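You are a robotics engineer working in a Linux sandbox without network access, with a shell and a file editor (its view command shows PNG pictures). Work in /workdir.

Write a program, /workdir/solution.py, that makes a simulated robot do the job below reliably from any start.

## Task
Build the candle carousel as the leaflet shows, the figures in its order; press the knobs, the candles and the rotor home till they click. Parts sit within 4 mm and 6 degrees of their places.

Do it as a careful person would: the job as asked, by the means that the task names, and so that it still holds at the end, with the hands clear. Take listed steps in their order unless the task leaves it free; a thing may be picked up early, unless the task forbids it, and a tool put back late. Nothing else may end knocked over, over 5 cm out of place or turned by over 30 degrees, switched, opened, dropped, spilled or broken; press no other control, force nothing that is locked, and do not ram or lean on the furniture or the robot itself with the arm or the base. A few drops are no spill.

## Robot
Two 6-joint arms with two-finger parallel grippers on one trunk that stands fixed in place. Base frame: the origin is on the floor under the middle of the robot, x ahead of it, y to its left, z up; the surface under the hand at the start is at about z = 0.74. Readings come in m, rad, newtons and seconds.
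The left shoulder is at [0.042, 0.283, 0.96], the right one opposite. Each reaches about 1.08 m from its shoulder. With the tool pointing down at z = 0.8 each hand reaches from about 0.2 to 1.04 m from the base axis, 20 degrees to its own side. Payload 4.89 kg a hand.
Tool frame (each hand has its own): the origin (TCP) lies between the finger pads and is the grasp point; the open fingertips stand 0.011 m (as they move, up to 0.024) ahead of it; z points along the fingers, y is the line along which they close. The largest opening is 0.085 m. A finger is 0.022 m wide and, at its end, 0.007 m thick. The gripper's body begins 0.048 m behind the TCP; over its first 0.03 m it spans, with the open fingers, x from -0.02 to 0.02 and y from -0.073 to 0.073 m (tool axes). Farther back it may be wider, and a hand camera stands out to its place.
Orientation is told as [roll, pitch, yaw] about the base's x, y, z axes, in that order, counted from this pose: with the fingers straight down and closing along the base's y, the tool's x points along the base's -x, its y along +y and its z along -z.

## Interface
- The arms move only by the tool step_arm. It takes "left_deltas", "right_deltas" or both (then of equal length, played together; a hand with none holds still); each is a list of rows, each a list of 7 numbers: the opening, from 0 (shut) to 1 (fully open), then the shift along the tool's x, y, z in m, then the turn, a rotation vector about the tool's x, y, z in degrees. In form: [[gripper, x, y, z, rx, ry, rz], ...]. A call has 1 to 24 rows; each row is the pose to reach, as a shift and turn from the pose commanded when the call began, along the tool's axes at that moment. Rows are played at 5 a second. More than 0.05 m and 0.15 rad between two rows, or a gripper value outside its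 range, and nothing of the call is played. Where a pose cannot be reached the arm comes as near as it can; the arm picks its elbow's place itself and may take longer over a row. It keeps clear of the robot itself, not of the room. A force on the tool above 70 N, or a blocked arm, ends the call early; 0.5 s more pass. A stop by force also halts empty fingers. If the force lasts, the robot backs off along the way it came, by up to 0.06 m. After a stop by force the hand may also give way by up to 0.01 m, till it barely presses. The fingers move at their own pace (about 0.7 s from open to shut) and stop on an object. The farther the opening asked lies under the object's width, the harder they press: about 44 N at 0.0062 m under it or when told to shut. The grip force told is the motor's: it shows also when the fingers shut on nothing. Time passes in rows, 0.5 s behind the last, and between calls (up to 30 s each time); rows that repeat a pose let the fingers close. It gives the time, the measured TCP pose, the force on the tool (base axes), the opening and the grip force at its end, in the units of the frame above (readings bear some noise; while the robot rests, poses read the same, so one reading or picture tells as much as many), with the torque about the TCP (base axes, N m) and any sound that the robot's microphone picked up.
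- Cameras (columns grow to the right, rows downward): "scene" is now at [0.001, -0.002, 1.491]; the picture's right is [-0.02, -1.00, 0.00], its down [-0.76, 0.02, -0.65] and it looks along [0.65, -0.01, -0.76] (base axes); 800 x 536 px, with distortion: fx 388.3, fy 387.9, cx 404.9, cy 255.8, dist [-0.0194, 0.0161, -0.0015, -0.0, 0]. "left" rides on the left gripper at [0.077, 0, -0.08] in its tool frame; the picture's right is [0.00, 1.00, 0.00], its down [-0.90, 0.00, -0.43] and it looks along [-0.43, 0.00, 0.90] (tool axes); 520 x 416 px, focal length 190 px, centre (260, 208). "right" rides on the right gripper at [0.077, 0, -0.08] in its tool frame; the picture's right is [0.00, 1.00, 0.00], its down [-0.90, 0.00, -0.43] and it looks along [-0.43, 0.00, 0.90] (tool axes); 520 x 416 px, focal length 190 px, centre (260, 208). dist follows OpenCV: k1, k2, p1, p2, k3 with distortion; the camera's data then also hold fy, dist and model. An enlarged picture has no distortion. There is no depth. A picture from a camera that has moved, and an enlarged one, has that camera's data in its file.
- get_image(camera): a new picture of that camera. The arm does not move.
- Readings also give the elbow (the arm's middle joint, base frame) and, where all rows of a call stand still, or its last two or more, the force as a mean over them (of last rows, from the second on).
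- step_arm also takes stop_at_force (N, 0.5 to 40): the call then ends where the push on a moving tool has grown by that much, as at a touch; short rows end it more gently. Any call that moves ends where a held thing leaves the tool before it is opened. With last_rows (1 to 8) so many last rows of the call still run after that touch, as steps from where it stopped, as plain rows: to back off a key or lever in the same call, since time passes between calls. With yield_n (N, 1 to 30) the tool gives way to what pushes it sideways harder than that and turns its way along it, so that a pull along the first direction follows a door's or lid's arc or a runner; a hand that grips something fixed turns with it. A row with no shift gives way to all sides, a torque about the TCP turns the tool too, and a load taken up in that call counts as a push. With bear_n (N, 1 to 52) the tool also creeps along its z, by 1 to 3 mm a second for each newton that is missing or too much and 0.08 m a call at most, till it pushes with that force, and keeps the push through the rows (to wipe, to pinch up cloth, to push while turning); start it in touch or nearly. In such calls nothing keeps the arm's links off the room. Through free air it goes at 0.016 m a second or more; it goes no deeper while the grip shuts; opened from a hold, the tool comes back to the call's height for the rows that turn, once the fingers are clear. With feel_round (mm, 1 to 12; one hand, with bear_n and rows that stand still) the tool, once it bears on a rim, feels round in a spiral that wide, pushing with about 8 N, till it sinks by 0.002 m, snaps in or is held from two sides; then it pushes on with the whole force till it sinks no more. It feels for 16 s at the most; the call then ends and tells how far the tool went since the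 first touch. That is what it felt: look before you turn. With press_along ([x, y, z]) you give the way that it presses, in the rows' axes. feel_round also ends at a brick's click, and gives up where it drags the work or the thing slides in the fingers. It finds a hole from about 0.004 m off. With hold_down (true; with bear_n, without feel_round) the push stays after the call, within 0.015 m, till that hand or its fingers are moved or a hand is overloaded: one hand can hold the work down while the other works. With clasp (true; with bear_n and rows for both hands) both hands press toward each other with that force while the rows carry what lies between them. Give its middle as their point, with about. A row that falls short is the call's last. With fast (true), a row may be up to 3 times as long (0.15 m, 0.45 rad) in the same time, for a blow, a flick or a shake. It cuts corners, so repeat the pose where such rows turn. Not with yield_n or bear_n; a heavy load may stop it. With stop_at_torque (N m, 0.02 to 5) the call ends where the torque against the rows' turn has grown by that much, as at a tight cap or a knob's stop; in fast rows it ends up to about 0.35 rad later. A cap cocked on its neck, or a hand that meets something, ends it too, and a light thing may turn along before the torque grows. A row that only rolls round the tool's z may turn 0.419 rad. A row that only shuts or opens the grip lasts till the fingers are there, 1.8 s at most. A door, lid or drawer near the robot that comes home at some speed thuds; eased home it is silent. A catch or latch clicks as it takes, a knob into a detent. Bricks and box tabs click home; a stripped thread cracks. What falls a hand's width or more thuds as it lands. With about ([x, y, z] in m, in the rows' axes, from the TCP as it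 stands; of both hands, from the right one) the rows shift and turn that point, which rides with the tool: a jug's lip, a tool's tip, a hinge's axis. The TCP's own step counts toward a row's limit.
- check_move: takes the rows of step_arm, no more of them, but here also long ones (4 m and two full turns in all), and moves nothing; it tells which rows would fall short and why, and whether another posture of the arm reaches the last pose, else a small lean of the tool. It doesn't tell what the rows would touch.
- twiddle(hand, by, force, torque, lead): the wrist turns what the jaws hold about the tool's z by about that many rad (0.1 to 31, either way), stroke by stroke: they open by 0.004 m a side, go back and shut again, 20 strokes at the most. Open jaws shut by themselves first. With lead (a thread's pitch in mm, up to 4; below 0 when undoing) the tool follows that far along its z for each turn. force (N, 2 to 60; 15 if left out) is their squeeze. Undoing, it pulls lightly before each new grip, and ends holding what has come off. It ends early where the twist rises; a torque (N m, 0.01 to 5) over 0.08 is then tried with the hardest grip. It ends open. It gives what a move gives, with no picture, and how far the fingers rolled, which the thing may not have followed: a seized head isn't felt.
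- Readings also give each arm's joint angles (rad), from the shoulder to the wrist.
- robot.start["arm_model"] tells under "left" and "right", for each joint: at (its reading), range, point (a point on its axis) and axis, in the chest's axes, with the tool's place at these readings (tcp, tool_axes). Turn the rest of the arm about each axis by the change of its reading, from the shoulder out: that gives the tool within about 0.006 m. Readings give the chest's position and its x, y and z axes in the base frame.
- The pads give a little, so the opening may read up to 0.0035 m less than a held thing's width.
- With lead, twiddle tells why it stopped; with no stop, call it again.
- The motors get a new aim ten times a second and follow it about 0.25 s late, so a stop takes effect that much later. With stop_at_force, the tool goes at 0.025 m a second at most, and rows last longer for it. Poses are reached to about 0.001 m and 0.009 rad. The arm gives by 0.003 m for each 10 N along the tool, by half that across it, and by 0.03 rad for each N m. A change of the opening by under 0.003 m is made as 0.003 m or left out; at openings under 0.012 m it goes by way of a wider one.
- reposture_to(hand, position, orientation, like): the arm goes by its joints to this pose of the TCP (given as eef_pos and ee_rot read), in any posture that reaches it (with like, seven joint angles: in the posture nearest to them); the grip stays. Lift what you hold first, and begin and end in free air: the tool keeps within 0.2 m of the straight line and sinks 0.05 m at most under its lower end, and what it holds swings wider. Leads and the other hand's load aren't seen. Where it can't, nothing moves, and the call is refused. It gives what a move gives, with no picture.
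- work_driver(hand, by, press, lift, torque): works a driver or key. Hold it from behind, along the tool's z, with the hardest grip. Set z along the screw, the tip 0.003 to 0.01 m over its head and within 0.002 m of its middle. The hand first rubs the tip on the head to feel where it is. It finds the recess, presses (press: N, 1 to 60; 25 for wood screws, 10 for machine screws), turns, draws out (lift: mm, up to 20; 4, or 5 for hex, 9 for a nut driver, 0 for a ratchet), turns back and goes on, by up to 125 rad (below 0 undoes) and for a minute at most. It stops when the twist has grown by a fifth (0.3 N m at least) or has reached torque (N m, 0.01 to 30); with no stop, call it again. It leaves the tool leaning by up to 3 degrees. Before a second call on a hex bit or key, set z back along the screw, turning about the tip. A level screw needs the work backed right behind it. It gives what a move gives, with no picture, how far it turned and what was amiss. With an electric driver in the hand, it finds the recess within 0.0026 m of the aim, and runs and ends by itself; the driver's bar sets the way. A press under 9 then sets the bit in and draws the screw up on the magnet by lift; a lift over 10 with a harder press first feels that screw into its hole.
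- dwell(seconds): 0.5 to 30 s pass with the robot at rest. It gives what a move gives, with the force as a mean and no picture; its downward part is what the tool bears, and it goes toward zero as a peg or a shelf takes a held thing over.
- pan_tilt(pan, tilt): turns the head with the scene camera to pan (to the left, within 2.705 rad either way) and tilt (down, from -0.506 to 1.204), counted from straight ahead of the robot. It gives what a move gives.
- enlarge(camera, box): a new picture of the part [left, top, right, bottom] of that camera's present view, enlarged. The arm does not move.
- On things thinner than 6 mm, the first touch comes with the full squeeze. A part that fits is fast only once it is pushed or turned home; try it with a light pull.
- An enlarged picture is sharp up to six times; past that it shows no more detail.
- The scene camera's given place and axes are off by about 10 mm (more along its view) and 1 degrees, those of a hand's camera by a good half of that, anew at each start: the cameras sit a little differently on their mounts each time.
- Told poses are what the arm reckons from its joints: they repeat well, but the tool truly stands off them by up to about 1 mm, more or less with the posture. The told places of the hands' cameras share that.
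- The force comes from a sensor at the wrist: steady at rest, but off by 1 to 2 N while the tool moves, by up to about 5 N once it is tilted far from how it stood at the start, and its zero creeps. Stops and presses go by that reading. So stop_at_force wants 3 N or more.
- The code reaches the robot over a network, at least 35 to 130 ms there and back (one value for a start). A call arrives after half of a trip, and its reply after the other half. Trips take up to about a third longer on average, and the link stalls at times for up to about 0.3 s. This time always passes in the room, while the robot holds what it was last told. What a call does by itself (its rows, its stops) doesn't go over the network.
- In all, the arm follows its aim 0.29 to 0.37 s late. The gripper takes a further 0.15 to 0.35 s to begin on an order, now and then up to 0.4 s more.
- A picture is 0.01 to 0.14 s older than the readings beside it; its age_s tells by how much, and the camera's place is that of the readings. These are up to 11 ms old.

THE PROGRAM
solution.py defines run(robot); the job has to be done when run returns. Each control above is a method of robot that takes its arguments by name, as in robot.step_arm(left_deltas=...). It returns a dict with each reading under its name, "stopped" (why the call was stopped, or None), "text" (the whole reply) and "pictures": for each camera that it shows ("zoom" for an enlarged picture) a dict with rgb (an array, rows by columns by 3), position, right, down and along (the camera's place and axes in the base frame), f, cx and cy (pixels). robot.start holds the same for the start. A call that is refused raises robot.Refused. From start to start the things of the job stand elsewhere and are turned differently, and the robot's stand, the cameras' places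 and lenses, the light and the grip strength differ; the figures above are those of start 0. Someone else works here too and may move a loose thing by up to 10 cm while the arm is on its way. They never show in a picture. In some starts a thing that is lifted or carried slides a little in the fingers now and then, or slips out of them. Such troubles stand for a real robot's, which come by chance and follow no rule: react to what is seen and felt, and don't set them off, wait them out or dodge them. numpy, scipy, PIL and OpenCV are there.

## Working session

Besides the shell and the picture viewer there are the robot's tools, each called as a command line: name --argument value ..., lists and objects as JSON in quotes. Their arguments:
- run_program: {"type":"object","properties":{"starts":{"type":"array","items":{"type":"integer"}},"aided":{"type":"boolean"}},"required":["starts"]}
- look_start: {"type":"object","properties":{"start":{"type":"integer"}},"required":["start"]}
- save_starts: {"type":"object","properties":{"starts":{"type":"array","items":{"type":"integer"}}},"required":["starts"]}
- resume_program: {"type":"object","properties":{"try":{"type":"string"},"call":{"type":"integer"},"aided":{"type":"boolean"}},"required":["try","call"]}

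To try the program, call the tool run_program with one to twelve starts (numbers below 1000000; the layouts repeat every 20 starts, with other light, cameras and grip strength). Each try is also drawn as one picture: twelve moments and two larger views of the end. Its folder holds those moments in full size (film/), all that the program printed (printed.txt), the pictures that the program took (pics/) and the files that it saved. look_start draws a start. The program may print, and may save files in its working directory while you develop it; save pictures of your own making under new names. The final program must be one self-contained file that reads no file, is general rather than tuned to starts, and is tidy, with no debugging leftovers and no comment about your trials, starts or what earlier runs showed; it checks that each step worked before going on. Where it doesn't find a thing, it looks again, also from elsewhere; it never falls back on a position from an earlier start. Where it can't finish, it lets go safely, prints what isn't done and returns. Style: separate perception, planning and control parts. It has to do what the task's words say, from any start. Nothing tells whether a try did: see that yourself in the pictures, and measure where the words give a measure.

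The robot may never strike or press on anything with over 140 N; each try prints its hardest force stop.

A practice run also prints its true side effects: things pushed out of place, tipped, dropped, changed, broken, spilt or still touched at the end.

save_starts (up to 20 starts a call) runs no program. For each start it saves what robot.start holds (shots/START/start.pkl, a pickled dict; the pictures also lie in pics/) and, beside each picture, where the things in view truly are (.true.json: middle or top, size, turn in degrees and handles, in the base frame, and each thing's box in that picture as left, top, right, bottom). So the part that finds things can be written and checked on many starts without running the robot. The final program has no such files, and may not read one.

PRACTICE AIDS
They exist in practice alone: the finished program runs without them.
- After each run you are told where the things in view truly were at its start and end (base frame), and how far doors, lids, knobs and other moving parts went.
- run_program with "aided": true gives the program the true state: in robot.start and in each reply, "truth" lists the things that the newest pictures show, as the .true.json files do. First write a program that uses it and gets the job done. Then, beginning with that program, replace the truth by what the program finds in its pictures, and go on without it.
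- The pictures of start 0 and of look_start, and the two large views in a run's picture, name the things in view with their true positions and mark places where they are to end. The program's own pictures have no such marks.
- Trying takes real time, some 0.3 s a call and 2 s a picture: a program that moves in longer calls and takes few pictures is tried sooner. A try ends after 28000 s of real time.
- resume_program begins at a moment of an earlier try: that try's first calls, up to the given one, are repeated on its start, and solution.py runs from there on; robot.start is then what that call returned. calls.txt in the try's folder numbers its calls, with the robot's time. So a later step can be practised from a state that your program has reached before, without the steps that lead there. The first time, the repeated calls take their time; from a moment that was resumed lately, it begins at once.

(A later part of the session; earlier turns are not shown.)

run_program --starts '[47,28]' --aided true

```text
start 47: the program ran to its end; ended at 535 s after 492 calls; force stops 0; side effects: none; picture: runs/040_start47/film.png
truly, at the start (base frame, m): carousel base middle [0.518, -0.02, 0.756], turned -1.0 degrees; spindle bearing middle [0.597, -0.309, 0.749], turned 121.0 degrees; carousel spindle middle [0.757, -0.238, 0.832], turned 94.0 degrees; carousel turntable middle [0.54, 0.168, 0.752], turned -73.0 degrees; wooden fir middle [0.866, -0.394, 0.766], turned 148.0 degrees; wooden snowman middle [0.634, -0.17, 0.763], turned 145.0 degrees; wooden gnome middle [0.62, -0.359, 0.766], turned -85.0 degrees; carousel post middle [0.752, -0.17, 0.819], turned 94.0 degrees; carousel post middle [0.762, -0.307, 0.819], turned 94.0 degrees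; carousel crossbar middle [0.726, -0.062, 0.745], turned 18.0 degrees; post knob middle [0.66, 0.028, 0.749], turned 78.0 degrees; post knob middle [0.621, -0.255, 0.749], turned -63.0 degrees; carousel rotor middle [0.725, 0.227, 0.761], turned 108.0 degrees; carousel candle middle [0.701, -0.173, 0.778], turned 94.0 degrees; carousel candle middle [0.704, -0.219, 0.778], turned 94.0 degrees; carousel candle middle [0.707, -0.265, 0.778], turned 94.0 degrees
truly, at the end (base frame, m): carousel base middle [0.518, -0.02, 0.756], turned -1.0 degrees; spindle bearing middle [0.515, -0.02, 0.77], turned 131.0 degrees; carousel spindle middle [0.467, -0.024, 0.839], turned 89.0 degrees; carousel turntable middle [0.498, -0.022, 0.795], turned -85.0 degrees; wooden fir middle [0.866, -0.394, 0.766], turned 148.0 degrees; wooden snowman middle [0.634, -0.17, 0.763], turned 145.0 degrees; wooden gnome middle [0.456, -0.025, 0.793], turned -80.0 degrees; carousel post middle [0.752, -0.17, 0.819], turned 94.0 degrees; carousel post middle [0.762, -0.307, 0.819], turned 94.0 degrees; carousel crossbar middle [0.726, -0.062, 0.745], turned 18.0 degrees; post knob middle [0.66, 0.028, 0.749], turned 78.0 degrees; post knob middle [0.621, -0.255, 0.749], turned -63.0 degrees; carousel rotor middle [0.725, 0.227, 0.761], turned 108.0 degrees; carousel candle middle [0.701, -0.173, 0.778], turned 94.0 degrees; carousel candle middle [0.704, -0.219, 0.778], turned 94.0 degrees; carousel candle middle [0.707, -0.265, 0.778], turned 94.0 degrees
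END t=535 open []

real 888 s, cpu 65, calls 492, pics 217

start 28: the program ran to its end; ended at 579 s after 494 calls; force stops 0; side effects: none; picture: runs/040_start28/film.png
truly, at the start (base frame, m): carousel base middle [0.585, -0.07, 0.756], turned 90.0 degrees; spindle bearing middle [0.683, 0.102, 0.749], turned 135.0 degrees; carousel spindle middle [0.465, 0.17, 0.832], turned -88.0 degrees; carousel turntable middle [0.848, -0.163, 0.752], turned -61.0 degrees; wooden fir middle [0.589, 0.249, 0.766], turned 102.0 degrees; wooden snowman middle [0.711, 0.178, 0.763], turned -55.0 degrees; wooden gnome middle [0.355, 0.226, 0.766], turned 54.0 degrees; carousel post middle [0.468, 0.101, 0.819], turned -88.0 degrees; carousel post middle [0.462, 0.239, 0.819], turned -88.0 degrees; carousel crossbar middle [0.436, -0.029, 0.745], turned 101.0 degrees; post knob middle [0.74, -0.14, 0.749], turned -142.0 degrees; post knob middle [0.796, -0.02, 0.749], turned -124.0 degrees; carousel rotor middle [0.601, -0.298, 0.761], turned 179.0 degrees; carousel candle middle [0.52, 0.103, 0.778], turned -88.0 degrees; carousel candle middle [0.518, 0.149, 0.778], turned -88.0 degrees; carousel candle middle [0.516, 0.195, 0.778], turned -88.0 degrees
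truly, at the end (base frame, m): carousel base middle [0.585, -0.07, 0.756], turned 90.0 degrees; spindle bearing middle [0.583, -0.07, 0.77], turned 130.0 degrees; carousel spindle middle [0.535, -0.065, 0.839], turned -87.0 degrees; carousel turntable middle [0.565, -0.068, 0.795], turned -97.0 degrees; wooden fir middle [0.589, 0.249, 0.766], turned 102.0 degrees; wooden snowman middle [0.711, 0.178, 0.763], turned -55.0 degrees; wooden gnome middle [0.524, -0.063, 0.793], turned -168.0 degrees; carousel post middle [0.468, 0.101, 0.819], turned -88.0 degrees; carousel post middle [0.462, 0.239, 0.819], turned -88.0 degrees; carousel crossbar middle [0.436, -0.029, 0.745], turned 101.0 degrees; post knob middle [0.74, -0.14, 0.749], turned -142.0 degrees; post knob middle [0.796, -0.02, 0.749], turned -124.0 degrees; carousel rotor middle [0.601, -0.298, 0.761], turned 179.0 degrees; carousel candle middle [0.52, 0.103, 0.778], turned -88.0 degrees; carousel candle middle [0.518, 0.149, 0.778], turned -88.0 degrees; carousel candle middle [0.516, 0.195, 0.778], turned -88.0 degrees
END t=579 open []

real 942 s, cpu 69, calls 494, pics 216
```

```bash
cd /workdir && cat > tmp/cy.sh <<'E'
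for d in runs/$1_start*; do echo $d; grep "TR \|Trouble\|RIGHT" $d/full.txt | sed -E 's/\[[0-9 -]{7,}\]//g' | awk '/held/{printf "\n"} {printf "%s ; ", $0}' | sed -E 's/\[[0-9]+\] TR +//g; s/  +/ /g' | cut -c1-260; echo; grep PUSH $d/full.txt | cut -d' ' -f3- | tr '\n' ' '; echo; done; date
E
bash tmp/cy.sh 040
```

```text
runs/040_start28

held bear 0 spin 5 turn 5 gnom 4 ; open bear 0 spin 5 turn 6 gnom 6 ; up bear 0 spin 5 turn 6 gnom 6 ; 
held bear 0 spin 5 turn 5 gnom 5 ; open bear 1 spin 6 turn 6 gnom 6 ; up bear 1 spin 6 turn 6 gnom 6 ; 
held bear 0 spin 5 turn 5 gnom 4 ; open bear 1 spin 5 turn 5 gnom 5 ; up bear 1 spin 5 turn 5 gnom 5 ; 
held bear 0 spin 5 turn 5 gnom 5 ; open bear 2 spin 6 turn 7 gnom 7 ; up bear 2 spin 6 turn 7 gnom 7 ; 
held bear 0 spin 5 turn 5 gnom 4 ; open bear 2 spin 7 turn 7 gnom 7 ; up bear 2 spin 7 turn 7 gnom 7 ; 

2 [2, 7, 7] 4 [3, 8, 8] 6 [35, 35, 32] 
runs/040_start47

held bear 0 spin 5 turn 5 gnom 4 ; open bear 1 spin 6 turn 6 gnom 6 ; up bear 1 spin 6 turn 6 gnom 6 ; 
held bear 0 spin 5 turn 5 gnom 4 ; open bear 1 spin 6 turn 6 gnom 6 ; up bear 1 spin 6 turn 6 gnom 6 ; 
held bear 0 spin 5 turn 5 gnom 4 ; open bear 1 spin 6 turn 6 gnom 6 ; up bear 1 spin 6 turn 6 gnom 6 ; 
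held bear 0 spin 5 turn 5 gnom 4 ; open bear 0 spin 5 turn 5 gnom 5 ; up bear 1 spin 6 turn 6 gnom 6 ; 
held bear 0 spin 5 turn 5 gnom 4 ; open bear 3 spin 8 turn 8 gnom 8 ; up bear 3 spin 8 turn 8 gnom 8 ; 

2 [4, 9, 9] 4 [35, 35, 32] 
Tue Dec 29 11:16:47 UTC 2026
```

```bash
cd /workdir; ls; wc -l src/*.py; cat mk
```

```text
build.py
mk
pics
runs
shots
solution.py
src
start0
stock_1.pkl
tmp
   145 src/arm.py
   119 src/fallen.py
    99 src/geometry.py
   108 src/job.py
    66 src/kinematics.py
    31 src/leaflet.py
   166 src/parts.py
   552 src/planner.py
   415 src/scene.py
   249 src/search.py
   174 src/shapes.py
   440 src/skills.py
   308 src/vision.py
  2872 total
#!/bin/bash
# ./mk [python overrides]: dev build
cd /workdir; echo "$1" > tmp/over.py; python build.py tmp/dev.py tmp/over.py && python -c "import ast;ast.parse(open('solution.py').read())"
```

```bash
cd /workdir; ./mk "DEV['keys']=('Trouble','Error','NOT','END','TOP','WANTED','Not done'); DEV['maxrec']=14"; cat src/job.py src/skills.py
```

```text
3012 lines
from skills import *
# ======================================================================================
# The job: the leaflet step by step, with a fresh look at everything whenever a step fails.
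# ======================================================================================

TRIES_PER_STEP = 10
BUILD_HEIGHT = 0.23


class Job(Builder):
    @property
    def working_arm(self):
        return max(self.arms, key=lambda arm: (bool(arm.load), not arm.parked))

    @property
    def open_steps(self):
        return self.scene.open_steps if self.ready else LEAFLET

    def draw_back(self, arm):
        """Takes the hand, with its load, slowly up and out of the work; from the rim of its reach, inward as well."""
        tops = self.room(arm).tops(arm.aim)
        if not tops:
            arm.feel(at_height(arm.aim, max(SURVEY_HEIGHT - 0.05, arm.aim[2, 3])), 5 * MM, 15)
            middle = make_pose((0.55, 0.25 * arm.kinematics.side, SURVEY_HEIGHT), tool_axes(hand_angles(arm.aim)[0]))
            arm.feel(between(arm.aim, middle, 0.4), 5 * MM, 15)
            return
        top = next((top for top in tops if top[2, 3] > self.scene.floor + BUILD_HEIGHT), tops[-1])
        if top[2, 3] > arm.aim[2, 3]:
            arm.feel(top, 5 * MM, 15)

    def inspect(self, arm):
        """Looks at the build from all round and strikes the steps whose parts are not home; gives the views."""
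        scene = self.scene
        for _ in range(2):
            views = self.look_around(arm, scene.build_cloud, INSPECTION_LOOKS)
            if scene.measure_base(views):
                scene.review_build(views)
                self.just_inspected = True
                return views
            scene.find_base(self.look_about(arm, scene.base.middle, 0.22))
        raise Trouble("the base was not found")

    def recover(self, trouble):
        """Takes a fresh look at the build and, unless a part is in hand, at the table."""
        arm, scene = self.working_arm, self.scene
        if isinstance(trouble, Slip):
            scene.lose(trouble.part)
            scene.lose(Thing(trouble.part.kind, arm.taken_from))
            arm.set_fingers(arm.load_width + RELEASE_PLAY)
        elif arm.target is not None:
            arm.failed_at.append(arm.target)
        arm.target, arm.misses = None, arm.misses + 1
        self.draw_back(arm)
        views = self.look_about(arm, trouble.part.middle, 0.15) if trouble.part else []
        views += self.inspect(arm)
        if scene.is_keeled_over:
            if arm.load:
                self.put_away(arm)
            views = self.inspect(self.right_spindle())
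            if scene.is_keeled_over:
                raise Trouble("the spindle has keeled over")
        if not arm.load and (scene.wanted or trouble.part):
            for part in scene.take_stock(views + self.survey()):
                scene.confirm(part, self.look_closely(part))
            scene.close_search()

    def look_closely(self, part):
        """Views of a part from all round, by the arm on its side."""
        arm = max(self.arms, key=lambda arm: arm.kinematics.side * part.middle[1])
        return self.look_around(arm, part.cloud, CLOSE_LOOKS)

    def work(self):
        """Builds till an inspection finds all parts home, or till a step has failed too often."""
        failures, trouble = Counter(), None
        while max(failures.values(), default=0) < TRIES_PER_STEP:
            try:
                if not self.ready:
                    self.get_ready()
                elif trouble:
                    self.recover(trouble)
                while self.open_steps:
                    self.build(self.open_steps[0])
                self.inspect(self.working_arm)
                if not self.open_steps:
                    return
                raise Trouble("not all parts are home")
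            except Trouble as newest:
                print(f"Trouble: {newest}.")
                failures[next(iter(self.open_steps), None)] += 1
                trouble = newest

    def finish(self):
        """Sets down what is still in hand, takes both hands clear, and tells what is left to do."""
        for arm in self.arms * 3:
            try:
                if arm.load:
                    self.put_away(arm)
                self.park(arm)
            except Trouble as trouble:
                print(f"Trouble: {trouble}.")
        left = ", ".join(step.kind.name for step in self.open_steps)
        print(f"Not done: {left}." if left else "The carousel is built.")


def run(robot):
    job = Job(robot)
    job.work()
    job.finish()
from arm import *
# ======================================================================================
# Control, part 2: getting about and looking.
# ======================================================================================

SURVEY_HEIGHT = 1.15
SURVEY_STOPS = ((0.47, 0.36, -20, 0), (0.76, 0.36, 5, 10), (0.80, 0.08, 30, 12), (0.62, 0.15, 75, 0), (0.50, 0.05, 15, 0))
SURVEY_BOXES = ([20, 0, 307, 230], [213, 0, 500, 230])
PARKING_PLACE = np.array([0.38, 0.62, 1.2])

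# Ways to look at a spot: the hand's yaw and tilt (degrees), and where the spot is from the camera (m, tool axes).
CALIBRATION_LOOKS = ((-60, 20, (-0.03, 0, 0.2)), (0, 0, (-0.025, 0, 0.17)), (0, 35, (-0.035, 0, 0.24)),
                     (60, 10, (-0.025, 0, 0.17)), (120, 20, (-0.03, 0, 0.2)))
INSPECTION_LOOKS = ((-70, 25, (-0.04, 0, 0.26)), (-10, 40, (-0.04, 0, 0.26)), (50, 35, (-0.04, 0, 0.26)),
                    (110, 25, (-0.04, 0, 0.26)), (0, -20, (0.04, 0, 0.26)))
CLOSE_LOOKS = ((-90, 20, (-0.04, 0, 0.18)), (0, 20, (-0.04, 0, 0.18)), (90, 20, (-0.04, 0, 0.18)),
               (0, -35, (0.02, 0, 0.18)))
ALL_ROUND_LOOKS = ((0, 30, (-0.04, 0, 0.28)), (0, 0, (-0.04, 0.17, 0.25)), (0, -15, (0.05, 0, 0.27)),
                   (0, 0, (-0.04, -0.17, 0.25)))


class Lookout:
    """Moves the arms through the room, one at a time, and keeps the scene up to date."""

    def __init__(self, robot):
        self.arms = [Arm(robot, "right"), Arm(robot, "left")]
        self.scene, self.ready, self.surveys, self.just_inspected = None, False, 0, False

    @property
    def sidestep(self):
        """A shift that differs from one survey to the next, so that each looks from elsewhere."""
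        return np.array([0.62, 0.41, 0]) * self.surveys % 1 * (-0.05, 0.05, 0)

    def room(self, arm):
        opening = arm.width if arm.load else arm.opening
        return Room(self.scene.obstacles(), self.scene.floor, arm.kinematics, opening, arm.load, self.scene.headroom)

    def travel(self, arm, goal):
        for other in self.arms:
            if other is not arm:
                self.park(other)
        route = self.room(arm).route(arm.aim, goal)
        if route is None:
            raise Trouble("there is no clear route")
        arm.parked = False
        arm.move(*route)

    def park(self, arm):
        if not arm.parked:
            place = make_pose(PARKING_PLACE * (1, arm.kinematics.side, 1), tool_axes(0))
            route = self.room(arm).route(arm.aim, place) if self.scene else None
            arm.move(*(route or [at_height(arm.aim, max(SURVEY_HEIGHT, arm.aim[2, 3]))] * 3 + [place]))
            arm.parked = True

    def survey(self):
        """Views that cover the table, from high above it."""
        views, shift = [], self.sidestep
        self.surveys += 1
        for arm, other in (self.arms[::-1], self.arms):
            self.park(other)
            if self.scene:
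                self.park(arm)
            arm.opening, arm.parked, side = FULL_OPENING, False, arm.kinematics.side
            arm.move(at_height(arm.aim, max(SURVEY_HEIGHT, arm.aim[2, 3])))
            for x, y, yaw, tilt in SURVEY_STOPS:
                arm.move(make_pose(((x, y, SURVEY_HEIGHT) + shift) * (1, side, 1), tool_axes(side * yaw * DEG, tilt * DEG)))
                views += [arm.view(box) for box in SURVEY_BOXES]
        return views

    def look_around(self, arm, points, looks):
        """Views of some points from several sides, each from as near as there is room."""
        views, middle = [], (points.min(axis=0) + points.max(axis=0)) / 2
        if not arm.load:
            arm.set_fingers(FULL_OPENING)
        room = self.room(arm)
        for yaw, tilt, sight in looks:
            axes = tool_axes(-arm.kinematics.side * yaw * DEG, tilt * DEG)
            for scale in np.arange(1, 2, 0.15):
                tool = make_pose(middle - axes @ (arm.camera.mount[:3, 3] + scale * np.array(sight)), axes)
                if room.is_roomy(tool) and room.route(arm.aim, tool):
                    self.travel(arm, tool)
                    views.append(arm.look_at(points, 5 * MM))
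                    break
        return views

    def look_about(self, arm, place, radius):
        """Wide views of the table around a place."""
        middle = np.r_[place[:2], self.scene.floor] + self.sidestep
        return self.look_around(arm, middle + circle(radius, 0), ALL_ROUND_LOOKS)

    def look_over(self, arm, tool, rise, *sights):
        """Goes to the lookout over a tool pose; gives it, and views of each (points, room) from both its sides."""
        lookouts = self.room(arm).lookouts(tool, rise)
        if lookouts is None:
            raise Trouble("there is no room to look")
        top, (first, second) = lookouts
        self.travel(arm, first)
        views = [arm.look_at(*sight) for sight in sights]
        arm.move(second)
        return top, views + [arm.look_at(*sight) for sight in sights]

    def get_ready(self):
        """Finds the base and the parts, and the true mounts of both cameras."""
        views = self.survey()
        base = find_base([arm.camera for arm in self.arms], views)
        if base is None:
            raise Trouble("the base was not found")
        self.scene = Scene(base)
        self.scene.take_stock(views)
        for arm in self.arms:
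            seen = recalibrate(self.look_around(arm, base.cloud, CALIBRATION_LOOKS), base)
            if seen.quality < 0.7:
                raise Trouble("the close views of the base do not agree")
            self.scene.move(None, seen.pose)
        self.ready = True

    def measure_build(self, steps, views):
        """Measures the base and the parts of these steps; they must be found, unless an inspection has just done so."""
        if self.scene.measure_base(views) is False and not self.just_inspected:
            raise Trouble("the base is not where it was")
        for step in steps:
            if self.scene.measure_built(step, views) is False and not self.just_inspected:
                raise Trouble(f"the {step.kind.name} is not where it was put")
        self.just_inspected = False


# ======================================================================================
# Control, part 3: taking parts and putting them in.
# ======================================================================================

TOUCH_FORCE, SEAT_FORCE, GRIP_PRESS_FORCE, TOP_PRESS_FORCE = 4, 6, 30, 50
LIGHT_PUSH, GUIDING_PUSH = 1.4, 6
HOVER, GRIP_DOUBT = 2.5 * MM, 3.5 * MM
HOPS, MISSES_PER_GRIP = 16, 3

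# How far outside its peg a figure is aimed, try by try: a peg that is pushed down swings outward, into the hole.
OUTWARD_AIMS = np.array([0.9, 0.9, 1.8, 0.2, 2.6, 1.3]) * MM


def supports_of(step):
    """The steps whose parts show where this step's part has to go."""
    if step.kind is CROSSBAR:
        return [SPINDLE_STEP, *POST_STEPS]
    return [SPINDLE_STEP, TURNTABLE_STEP] if step.host is TURNTABLE_STEP else [step.host] * bool(step.host)


def tool_for(arm, pose, goal, height=0.0):
    """The tool's pose with its load this high over a pose, and turned about its axis to be most like `goal`."""
    spin = heading((inverse(pose) @ goal)[:3, 0])
    if arm.load.kind is CROSSBAR:
        spin -= wrap(spin, np.pi)
    return pose @ upright(UP * height, spin) @ inverse(arm.load.pose)


class Builder(Lookout):
    def build(self, step):
        """Does one step of the leaflet, or what is left of it, and checks the result."""
        if step not in self.scene.built:
            transfer = self.fetch(step)
            self.put_in(transfer.arm, step, transfer.goal)
            self.check(transfer.arm, step)
        if step.clicks and step not in self.scene.pressed:
            self.check(self.press_from_above(step), step)

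    # ---- taking and setting down

    def fetch(self, step):
        """Gets a part for this step into a hand, held so that it can be put in; gives the way to its seat."""
        stagings = 0
        for _ in range(6):
            arm = next((arm for arm in self.arms if arm.load), None)
            if arm:
                promising = arm.load.kind is step.kind and arm.misses < MISSES_PER_GRIP
                transfer = promising and TransferPlanner([arm], self.scene, arm.carried).to_seat(step)
                if transfer:
                    return transfer
                self.put_away(arm)
            parts = [part for part in self.scene.loose if part.kind is step.kind]
            if not parts:
                raise Trouble(f"no {step.kind.name} was found", next(iter(self.scene.last_seen(step.kind)), None))
            transfer = least_awkward(self.plan(part, step, stagings) for part in parts)
            if transfer is None:
                raise Trouble(f"there is no way to get at the {step.kind.name}", parts[0])
            if self.take(transfer) and not transfer.to_seat:
                self.set_down(transfer.arm, transfer.goal)
                stagings += 1
        raise Trouble(f"the {step.kind.name} could not be taken")

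    def plan(self, part, step, stagings):
        """A transfer of a part straight to its seat, or first to an open place if it is awkward to get at; or None."""
        planner = TransferPlanner(self.arms, self.scene, part)
        direct, may_stage = planner.to_seat(step), stagings < 1 + (lies(part.pose) and not stays_lying(part))
        if direct and (direct.cost < AWKWARD or not may_stage):
            return direct
        return min(filter(None, (direct, planner.to_open_place(step))), key=lambda each: each.cost, default=None)

    def take(self, transfer):
        """Looks at a part from close by and takes it; tells False if it lies too far off for this transfer."""
        scene, part, arm, grasp = self.scene, transfer.part, transfer.arm, transfer.grasp
        arm.opening, arm.target = grasp.opening, part.pose @ grasp.pick
        top, views = self.look_over(arm, arm.target, LOOK_RISE, (part.cloud, 12 * MM))
        others = scene.near(part.middle, 0.2, part)
        seen = measure_resting(part, views, others, scene.floor)
        if seen.quality < SEEN:
            scene.refuted.append(part.middle)
            raise Trouble(f"the {part.kind.name} is not where it was", part)
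        expected, part.pose = part.pose, nearest_turn(seen, part.pose)
        if drift(part.kind, expected, part.pose) > 4 * MM or strays(arm.target, part.pose @ grasp.pick):
            return False
        self.reach_for(arm, part, part.pose @ grasp.pick, top)
        last_view = arm.look_at(part.cloud, 5 * MM)
        if fit(part, [last_view], table_freedom(part, MM), others=others).quality < 0.6 * seen.quality:
            raise Trouble(f"the {part.kind.name} has been moved", part)
        part.pose = fit(part, [*views, last_view], table_freedom(part, MM), others=others).pose
        self.grip(arm, part, grasp)
        arm.feel(shifted(arm.aim, 0.025 * (UP if lies(part.pose) else part.pose[:3, 2])), 5 * MM, 12)
        return True

    def reach_for(self, arm, part, pick, top):
        """Brings the open fingers down around a part; if it lies, they may touch what it lies on."""
        arm.move(at_height(pick, top[2, 3]))
        if not arm.feel(pick, 5 * MM, TOUCH_FORCE):
            if not lies(part.pose) or (arm.pose - pick)[2, 3] > 4 * MM:
                raise Trouble("the fingers met something", part)
            arm.play([at_height(pick, arm.pose[2, 3] + 1 * MM)])

    def grip(self, arm, part, grasp):
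        arm.set_fingers(0)
        if abs(arm.width - grasp.width) > GRIP_DOUBT:
            arm.set_fingers(grasp.opening)
            raise Trouble(f"the fingers missed the {part.kind.name}", part)
        self.scene.loose.remove(part)
        arm.load_width, arm.target, arm.misses = arm.width, None, 0
        pads = transform(inverse(part.pose) @ arm.pose, UP * 15 * MM)
        held = Thing(part.kind, inverse(arm.pose) @ part.pose)
        arm.load = Thing(part.kind, settled_in_hand(held, UP * np.clip(pads[2], 0, part.kind.height)))
        arm.load = measure_gripped(arm.load, arm.look_at(arm.carried.cloud, 5 * MM, through_load=True))
        arm.taken_from = arm.carried.pose

    def check_load(self, arm):
        """Looks whether the part has slid in the fingers, and allows for it; tells by how much.

        If it has slid out of sight, it will be set down and taken anew.
        """
        before, seen = arm.load, measure_held(arm.load, arm.look_at(arm.carried.cloud, 10 * MM, through_load=True))
        if seen.quality < 0.45:
            arm.misses = MISSES_PER_GRIP
            return np.inf
        arm.load = seen
        return drift(before.kind, before.pose, seen.pose)

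    def let_go(self, arm, push=0.0):
        """Eases off till the arm gives by `push` at most, opens a little and draws off; gives the part as it was left."""
        arm.play([at_height(arm.aim, max(arm.aim[2, 3], arm.pose[2, 3] - push))])
        part, arm.load, arm.target = arm.carried, None, None
        arm.set_fingers(arm.width + RELEASE_PLAY)
        arm.move(shifted(arm.aim, -0.06 * arm.aim[:3, 2] if part.kind is TURNTABLE else UP * 0.03), stride=0.01)
        return part

    def set_down(self, arm, goal):
        planned = goal @ inverse(arm.load.pose)
        self.travel(arm, shifted(planned, UP * LOOK_RISE))
        self.check_load(arm)
        tool = goal @ inverse(arm.load.pose)
        if strays(planned, tool) and self.room(arm).crowding(tool) == np.inf:
            raise Trouble(f"the {arm.load.kind.name} slid in the fingers")
        arm.move(shifted(tool, UP * 0.03))
        arm.feel(shifted(tool, UP * 4 * MM), 5 * MM, TOUCH_FORCE)
        arm.feel(shifted(tool, -UP * 3 * MM), 1 * MM, TOUCH_FORCE)
        part = self.let_go(arm)
        self.scene.loose.insert(0, part)
        if lies(part.pose) and part.kind is not KNOB:
            self.scene.confirm(part, self.look_around(arm, part.cloud, CLOSE_LOOKS))

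    def put_away(self, arm):
        """Sets the load down in an open place, or else where it was taken from."""
        transfer = TransferPlanner([arm], self.scene, arm.carried).to_open_place()
        self.set_down(arm, transfer.goal if transfer else arm.taken_from)

    # ---- putting in

    def put_in(self, arm, step, goal):
        """Brings the held part over its seat, turned like `goal`, lowers it home and lets it go."""
        scene, arm.target = self.scene, goal @ inverse(arm.load.pose)
        gates, _ = gates_of(scene, step)
        top, views = self.look_over(arm, arm.target, rise_for(step), (scene.build_cloud, 5 * MM),
                                    (transform(*gates[0])[None], 25 * MM))
        self.measure_build(supports_of(step), views)
        if np.linalg.norm((scene.seat(step) - goal)[:3, 3]) > 10 * MM:
            raise Trouble(f"the place for the {step.kind.name} has moved")
        near = tool_for(arm, gates_of(scene, step)[0][0][0], goal, 0.015)
        arm.move(at_height(near, top[2, 3]), near, stride=0.02)
        if self.check_load(arm) > 3 * MM:
            raise Trouble(f"the {step.kind.name} slid in the fingers")
        arm.clicked = False
        if step in FIGURE_STEPS:
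            self.watch_peg(arm, step, views)
            self.lower_figure(arm, step, goal)
        else:
            self.lower(arm, step, goal)
        if step is SPINDLE_STEP:
            self.wedge_bearing(arm, inverse(arm.load.pose), about_z(-15 * DEG) @ scene.front)
        scene.built[step] = self.let_go(arm, 3 * MM * step.clicks)
        if step is TURNTABLE_STEP:
            scene.built[step].pose = nearest_turn(scene.built[step], scene.seat(step))
        if step in FIGURE_STEPS:
            scene.built[step].pose = scene.seat(step)
            self.watch_peg(arm, step)
        if step.clicks and arm.clicked:
            scene.pressed[step] = True

    def lower(self, arm, step, goal):
        """Lowers a part through its gates till it is felt to sit; presses it if it is to click."""
        (gates, seat), aside = gates_of(self.scene, step), np.zeros(3)
        for gate, point in gates:
            aside = self.thread(arm, goal, gate, point, aside, LIGHT_PUSH if step.kind in (TURNTABLE, CROSSBAR) else GUIDING_PUSH)
        seat = shifted(seat, aside)
        if arm.feel(tool_for(arm, seat, goal, 2.5 * MM), 3 * MM, SEAT_FORCE):
            arm.feel(tool_for(arm, seat, goal, -4 * MM), 1 * MM, SEAT_FORCE)
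        if step.clicks:
            self.press(arm, GRIP_PRESS_FORCE, 2 * MM)
        if (inverse(seat) @ arm.carried.pose)[2, 3] > min(0.6 * step.depth, 8) * MM:
            raise Trouble(f"the {step.kind.name} does not go down")

    def thread(self, arm, goal, gate, point, expected, push):
        """Feels a point of the part past a tip or a mouth, trying aside if it catches; gives how far aside.

        A crossbar that catches may swing between the pads at a push too light to be felt, so it is watched.
        """
        search, way = HoleSearch(expected), -gate[:3, 2] * (HOVER + 3.5 * MM)
        for _ in range(HOPS):
            aside = search.best_spot()
            above = tool_for(arm, shifted(gate, aside), goal, HOVER)
            free = arm.feel(above, 3 * MM, TOUCH_FORCE)
            if free:
                arm.steady(above, transform(arm.load.pose, point))
            start, free = arm.aim, free and arm.sink(way, push)
            search.rule_out(transform(arm.carried.pose, point) - transform(gate, point))
            if not (arm.load.kind is CROSSBAR and self.check_load(arm) > 2 * MM) and free:
                return aside + np.cross(unit(way), np.cross((arm.aim - start)[:3, 3], unit(way)))
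            arm.play([at_height(arm.aim, above[2, 3] + 0.5 * MM)])
        raise Trouble(f"the {arm.load.kind.name} does not go in")

    def wedge_bearing(self, arm, hold, side):
        """hold: the tool's pose in the frame of the spindle that it holds."""
        poses = [pose @ hold for pose in wedging(self.scene, arm.pose @ inverse(hold), side)]
        arm.play(rows_along([arm.aim, *poses], 2 * MM))

    def lower_figure(self, arm, step, goal):
        """Lowers a figure onto its peg. The turntable gives way to a push too light to be felt, so it is watched."""
        for outward in OUTWARD_AIMS:
            for height in (5 * MM, HOVER):
                seat = self.scene.seat(step)
                seat = shifted(seat, outward * unit(seat[:3, 3] - transform(self.scene.built[step.host].pose, 6 * MM * UP)))
                above = tool_for(arm, seat, goal, PEG.height + height)
                arm.move(above, stride=5 * MM)
                tipped = self.watch_peg(arm, step)
            arm.steady(above, arm.load.pose[:3, 3])
            rest, free, gap = min(tipped, 0.7 * MM), True, np.inf
            while free and gap > 1.6 * MM:
                free = arm.sink(-seat[:3, 2] * 1.25 * MM, LIGHT_PUSH)
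                sunk = rest - self.watch_peg(arm, step)
                gap = (inverse(self.scene.seat(step)) @ arm.carried.pose)[2, 3]
                free &= sunk < (1.5 if gap > PEG.height - 1.2 * MM else 3) * MM
            if gap < 6 * MM:
                return self.ease_down(arm, step, min(gap, 1.6 * MM))
            arm.move(at_height(arm.aim, above[2, 3] + 3 * MM), stride=2 * MM)
            self.watch_peg(arm, step)
        raise Trouble(f"the {step.kind.name} does not go on its peg")

    def ease_down(self, arm, step, gap):
        """Sets a figure flush and lets the turntable take its weight gently: if it swung over, it might keel over."""
        scene, figure = self.scene, arm.carried.pose
        swing, axis = tipping(scene, [*scene.figures, step]), scene.built[TURNTABLE_STEP].pose[:3, 2]
        flush = nudged(figure, np.r_[-axis * (gap - 0.6 * MM), np.cross(figure[:3, 2], axis)])
        arm.move(swing @ flush @ inverse(figure) @ arm.aim, stride=1 * MM)
        scene.move(SPINDLE_STEP, swing @ scene.built[SPINDLE_STEP].pose)
        self.watch_peg(arm, step)

    def watch_peg(self, arm, step, earlier_views=()):
        tipped = self.scene.measure_peg(step, [*earlier_views, arm.look_at(self.scene.built[step.host].cloud, 5 * MM)])
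        if tipped is None:
            raise Trouble("the turntable is not where it was")
        return tipped

    def press(self, arm, force, travel):
        """Pushes straight down, a little harder each time, till it clicks or that force or travel is reached."""
        lowest = arm.pose[2, 3] - travel
        for _ in range(20):
            if arm.clicked or arm.force[2] > force or arm.pose[2, 3] < lowest:
                return
            arm.play(rows_along([arm.aim, shifted(arm.aim, -UP * 1.5 * MM)], 1.01 * MM))

    def press_from_above(self, step):
        """Presses a part home with the shut fingertips; gives the arm that did it."""
        found = TransferPlanner(self.arms, self.scene, self.scene.built[step]).onto_top()
        if found is None:
            raise Trouble(f"there is no room to press the {step.kind.name}")
        arm, tool = found
        arm.opening, arm.clicked = 0.0, False
        self.travel(arm, shifted(tool, UP * 0.02))
        arm.feel(shifted(tool, -UP * 4 * MM), 2 * MM, TOUCH_FORCE)
        self.press(arm, TOP_PRESS_FORCE, 10 * MM)
        self.scene.pressed[step] = arm.clicked
        arm.move(shifted(tool, UP * 0.015), stride=0.01)
        return arm

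    def right_spindle(self):
        """Swings a keeled-over spindle up again, with all that it carries; gives the arm that did it."""
        scene, spindle = self.scene, self.scene.built[SPINDLE_STEP]
        transfer = TransferPlanner(self.arms, scene, spindle).up_again()
        if transfer is None:
            raise Trouble("there is no way to get at the spindle")
        arm, grasp = transfer.arm, transfer.grasp
        arm.opening, arm.target = grasp.opening, spindle.pose @ grasp.pick
        top, views = self.look_over(arm, arm.target, LOOK_RISE, (spindle.cloud, 12 * MM))
        self.measure_build([SPINDLE_STEP], views)
        self.reach_for(arm, spindle, spindle.pose @ grasp.pick, top)
        arm.set_fingers(0)
        if abs(arm.width - grasp.width) < GRIP_DOUBT:
            start, end = (pose @ make_pose(UP * 2 * MM) for pose in (spindle.pose, transfer.goal))
            if arm.play([between(start, end, share) @ grasp.hold for share in np.linspace(0, 1, ROWS_PER_CALL)]):
                arm.feel(shifted(arm.aim, -UP * 5 * MM), 1 * MM, TOUCH_FORCE)
                self.wedge_bearing(arm, grasp.hold, unit(spindle.pose[:3, 2] * (1, 1, 0)))
                scene.move(BEARING_STEP, scene.seat(BEARING_STEP))
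                scene.move(SPINDLE_STEP, transfer.goal)
                scene.checked -= set(FIGURE_STEPS)
        arm.set_fingers(grasp.opening)
        arm.move(shifted(arm.aim, UP * LOOK_RISE), stride=0.01)
        return arm

    def check(self, arm, step):
        """Looks whether the part of this step is home."""
        scene = self.scene
        _, views = self.look_over(arm, arm.aim, 0.025, (scene.build_cloud, 5 * MM), (scene.built[step].cloud, 10 * MM))
        self.measure_build([each for each in supports_of(step) if each is not BEARING_STEP], views)
        found = scene.measure_built(step, views, proud=True)
        if not (found and scene.is_home(step) or found is not False and scene.pressed.get(step)):
            raise Trouble(f"the {step.kind.name} is not home")
        scene.settle(step)
```

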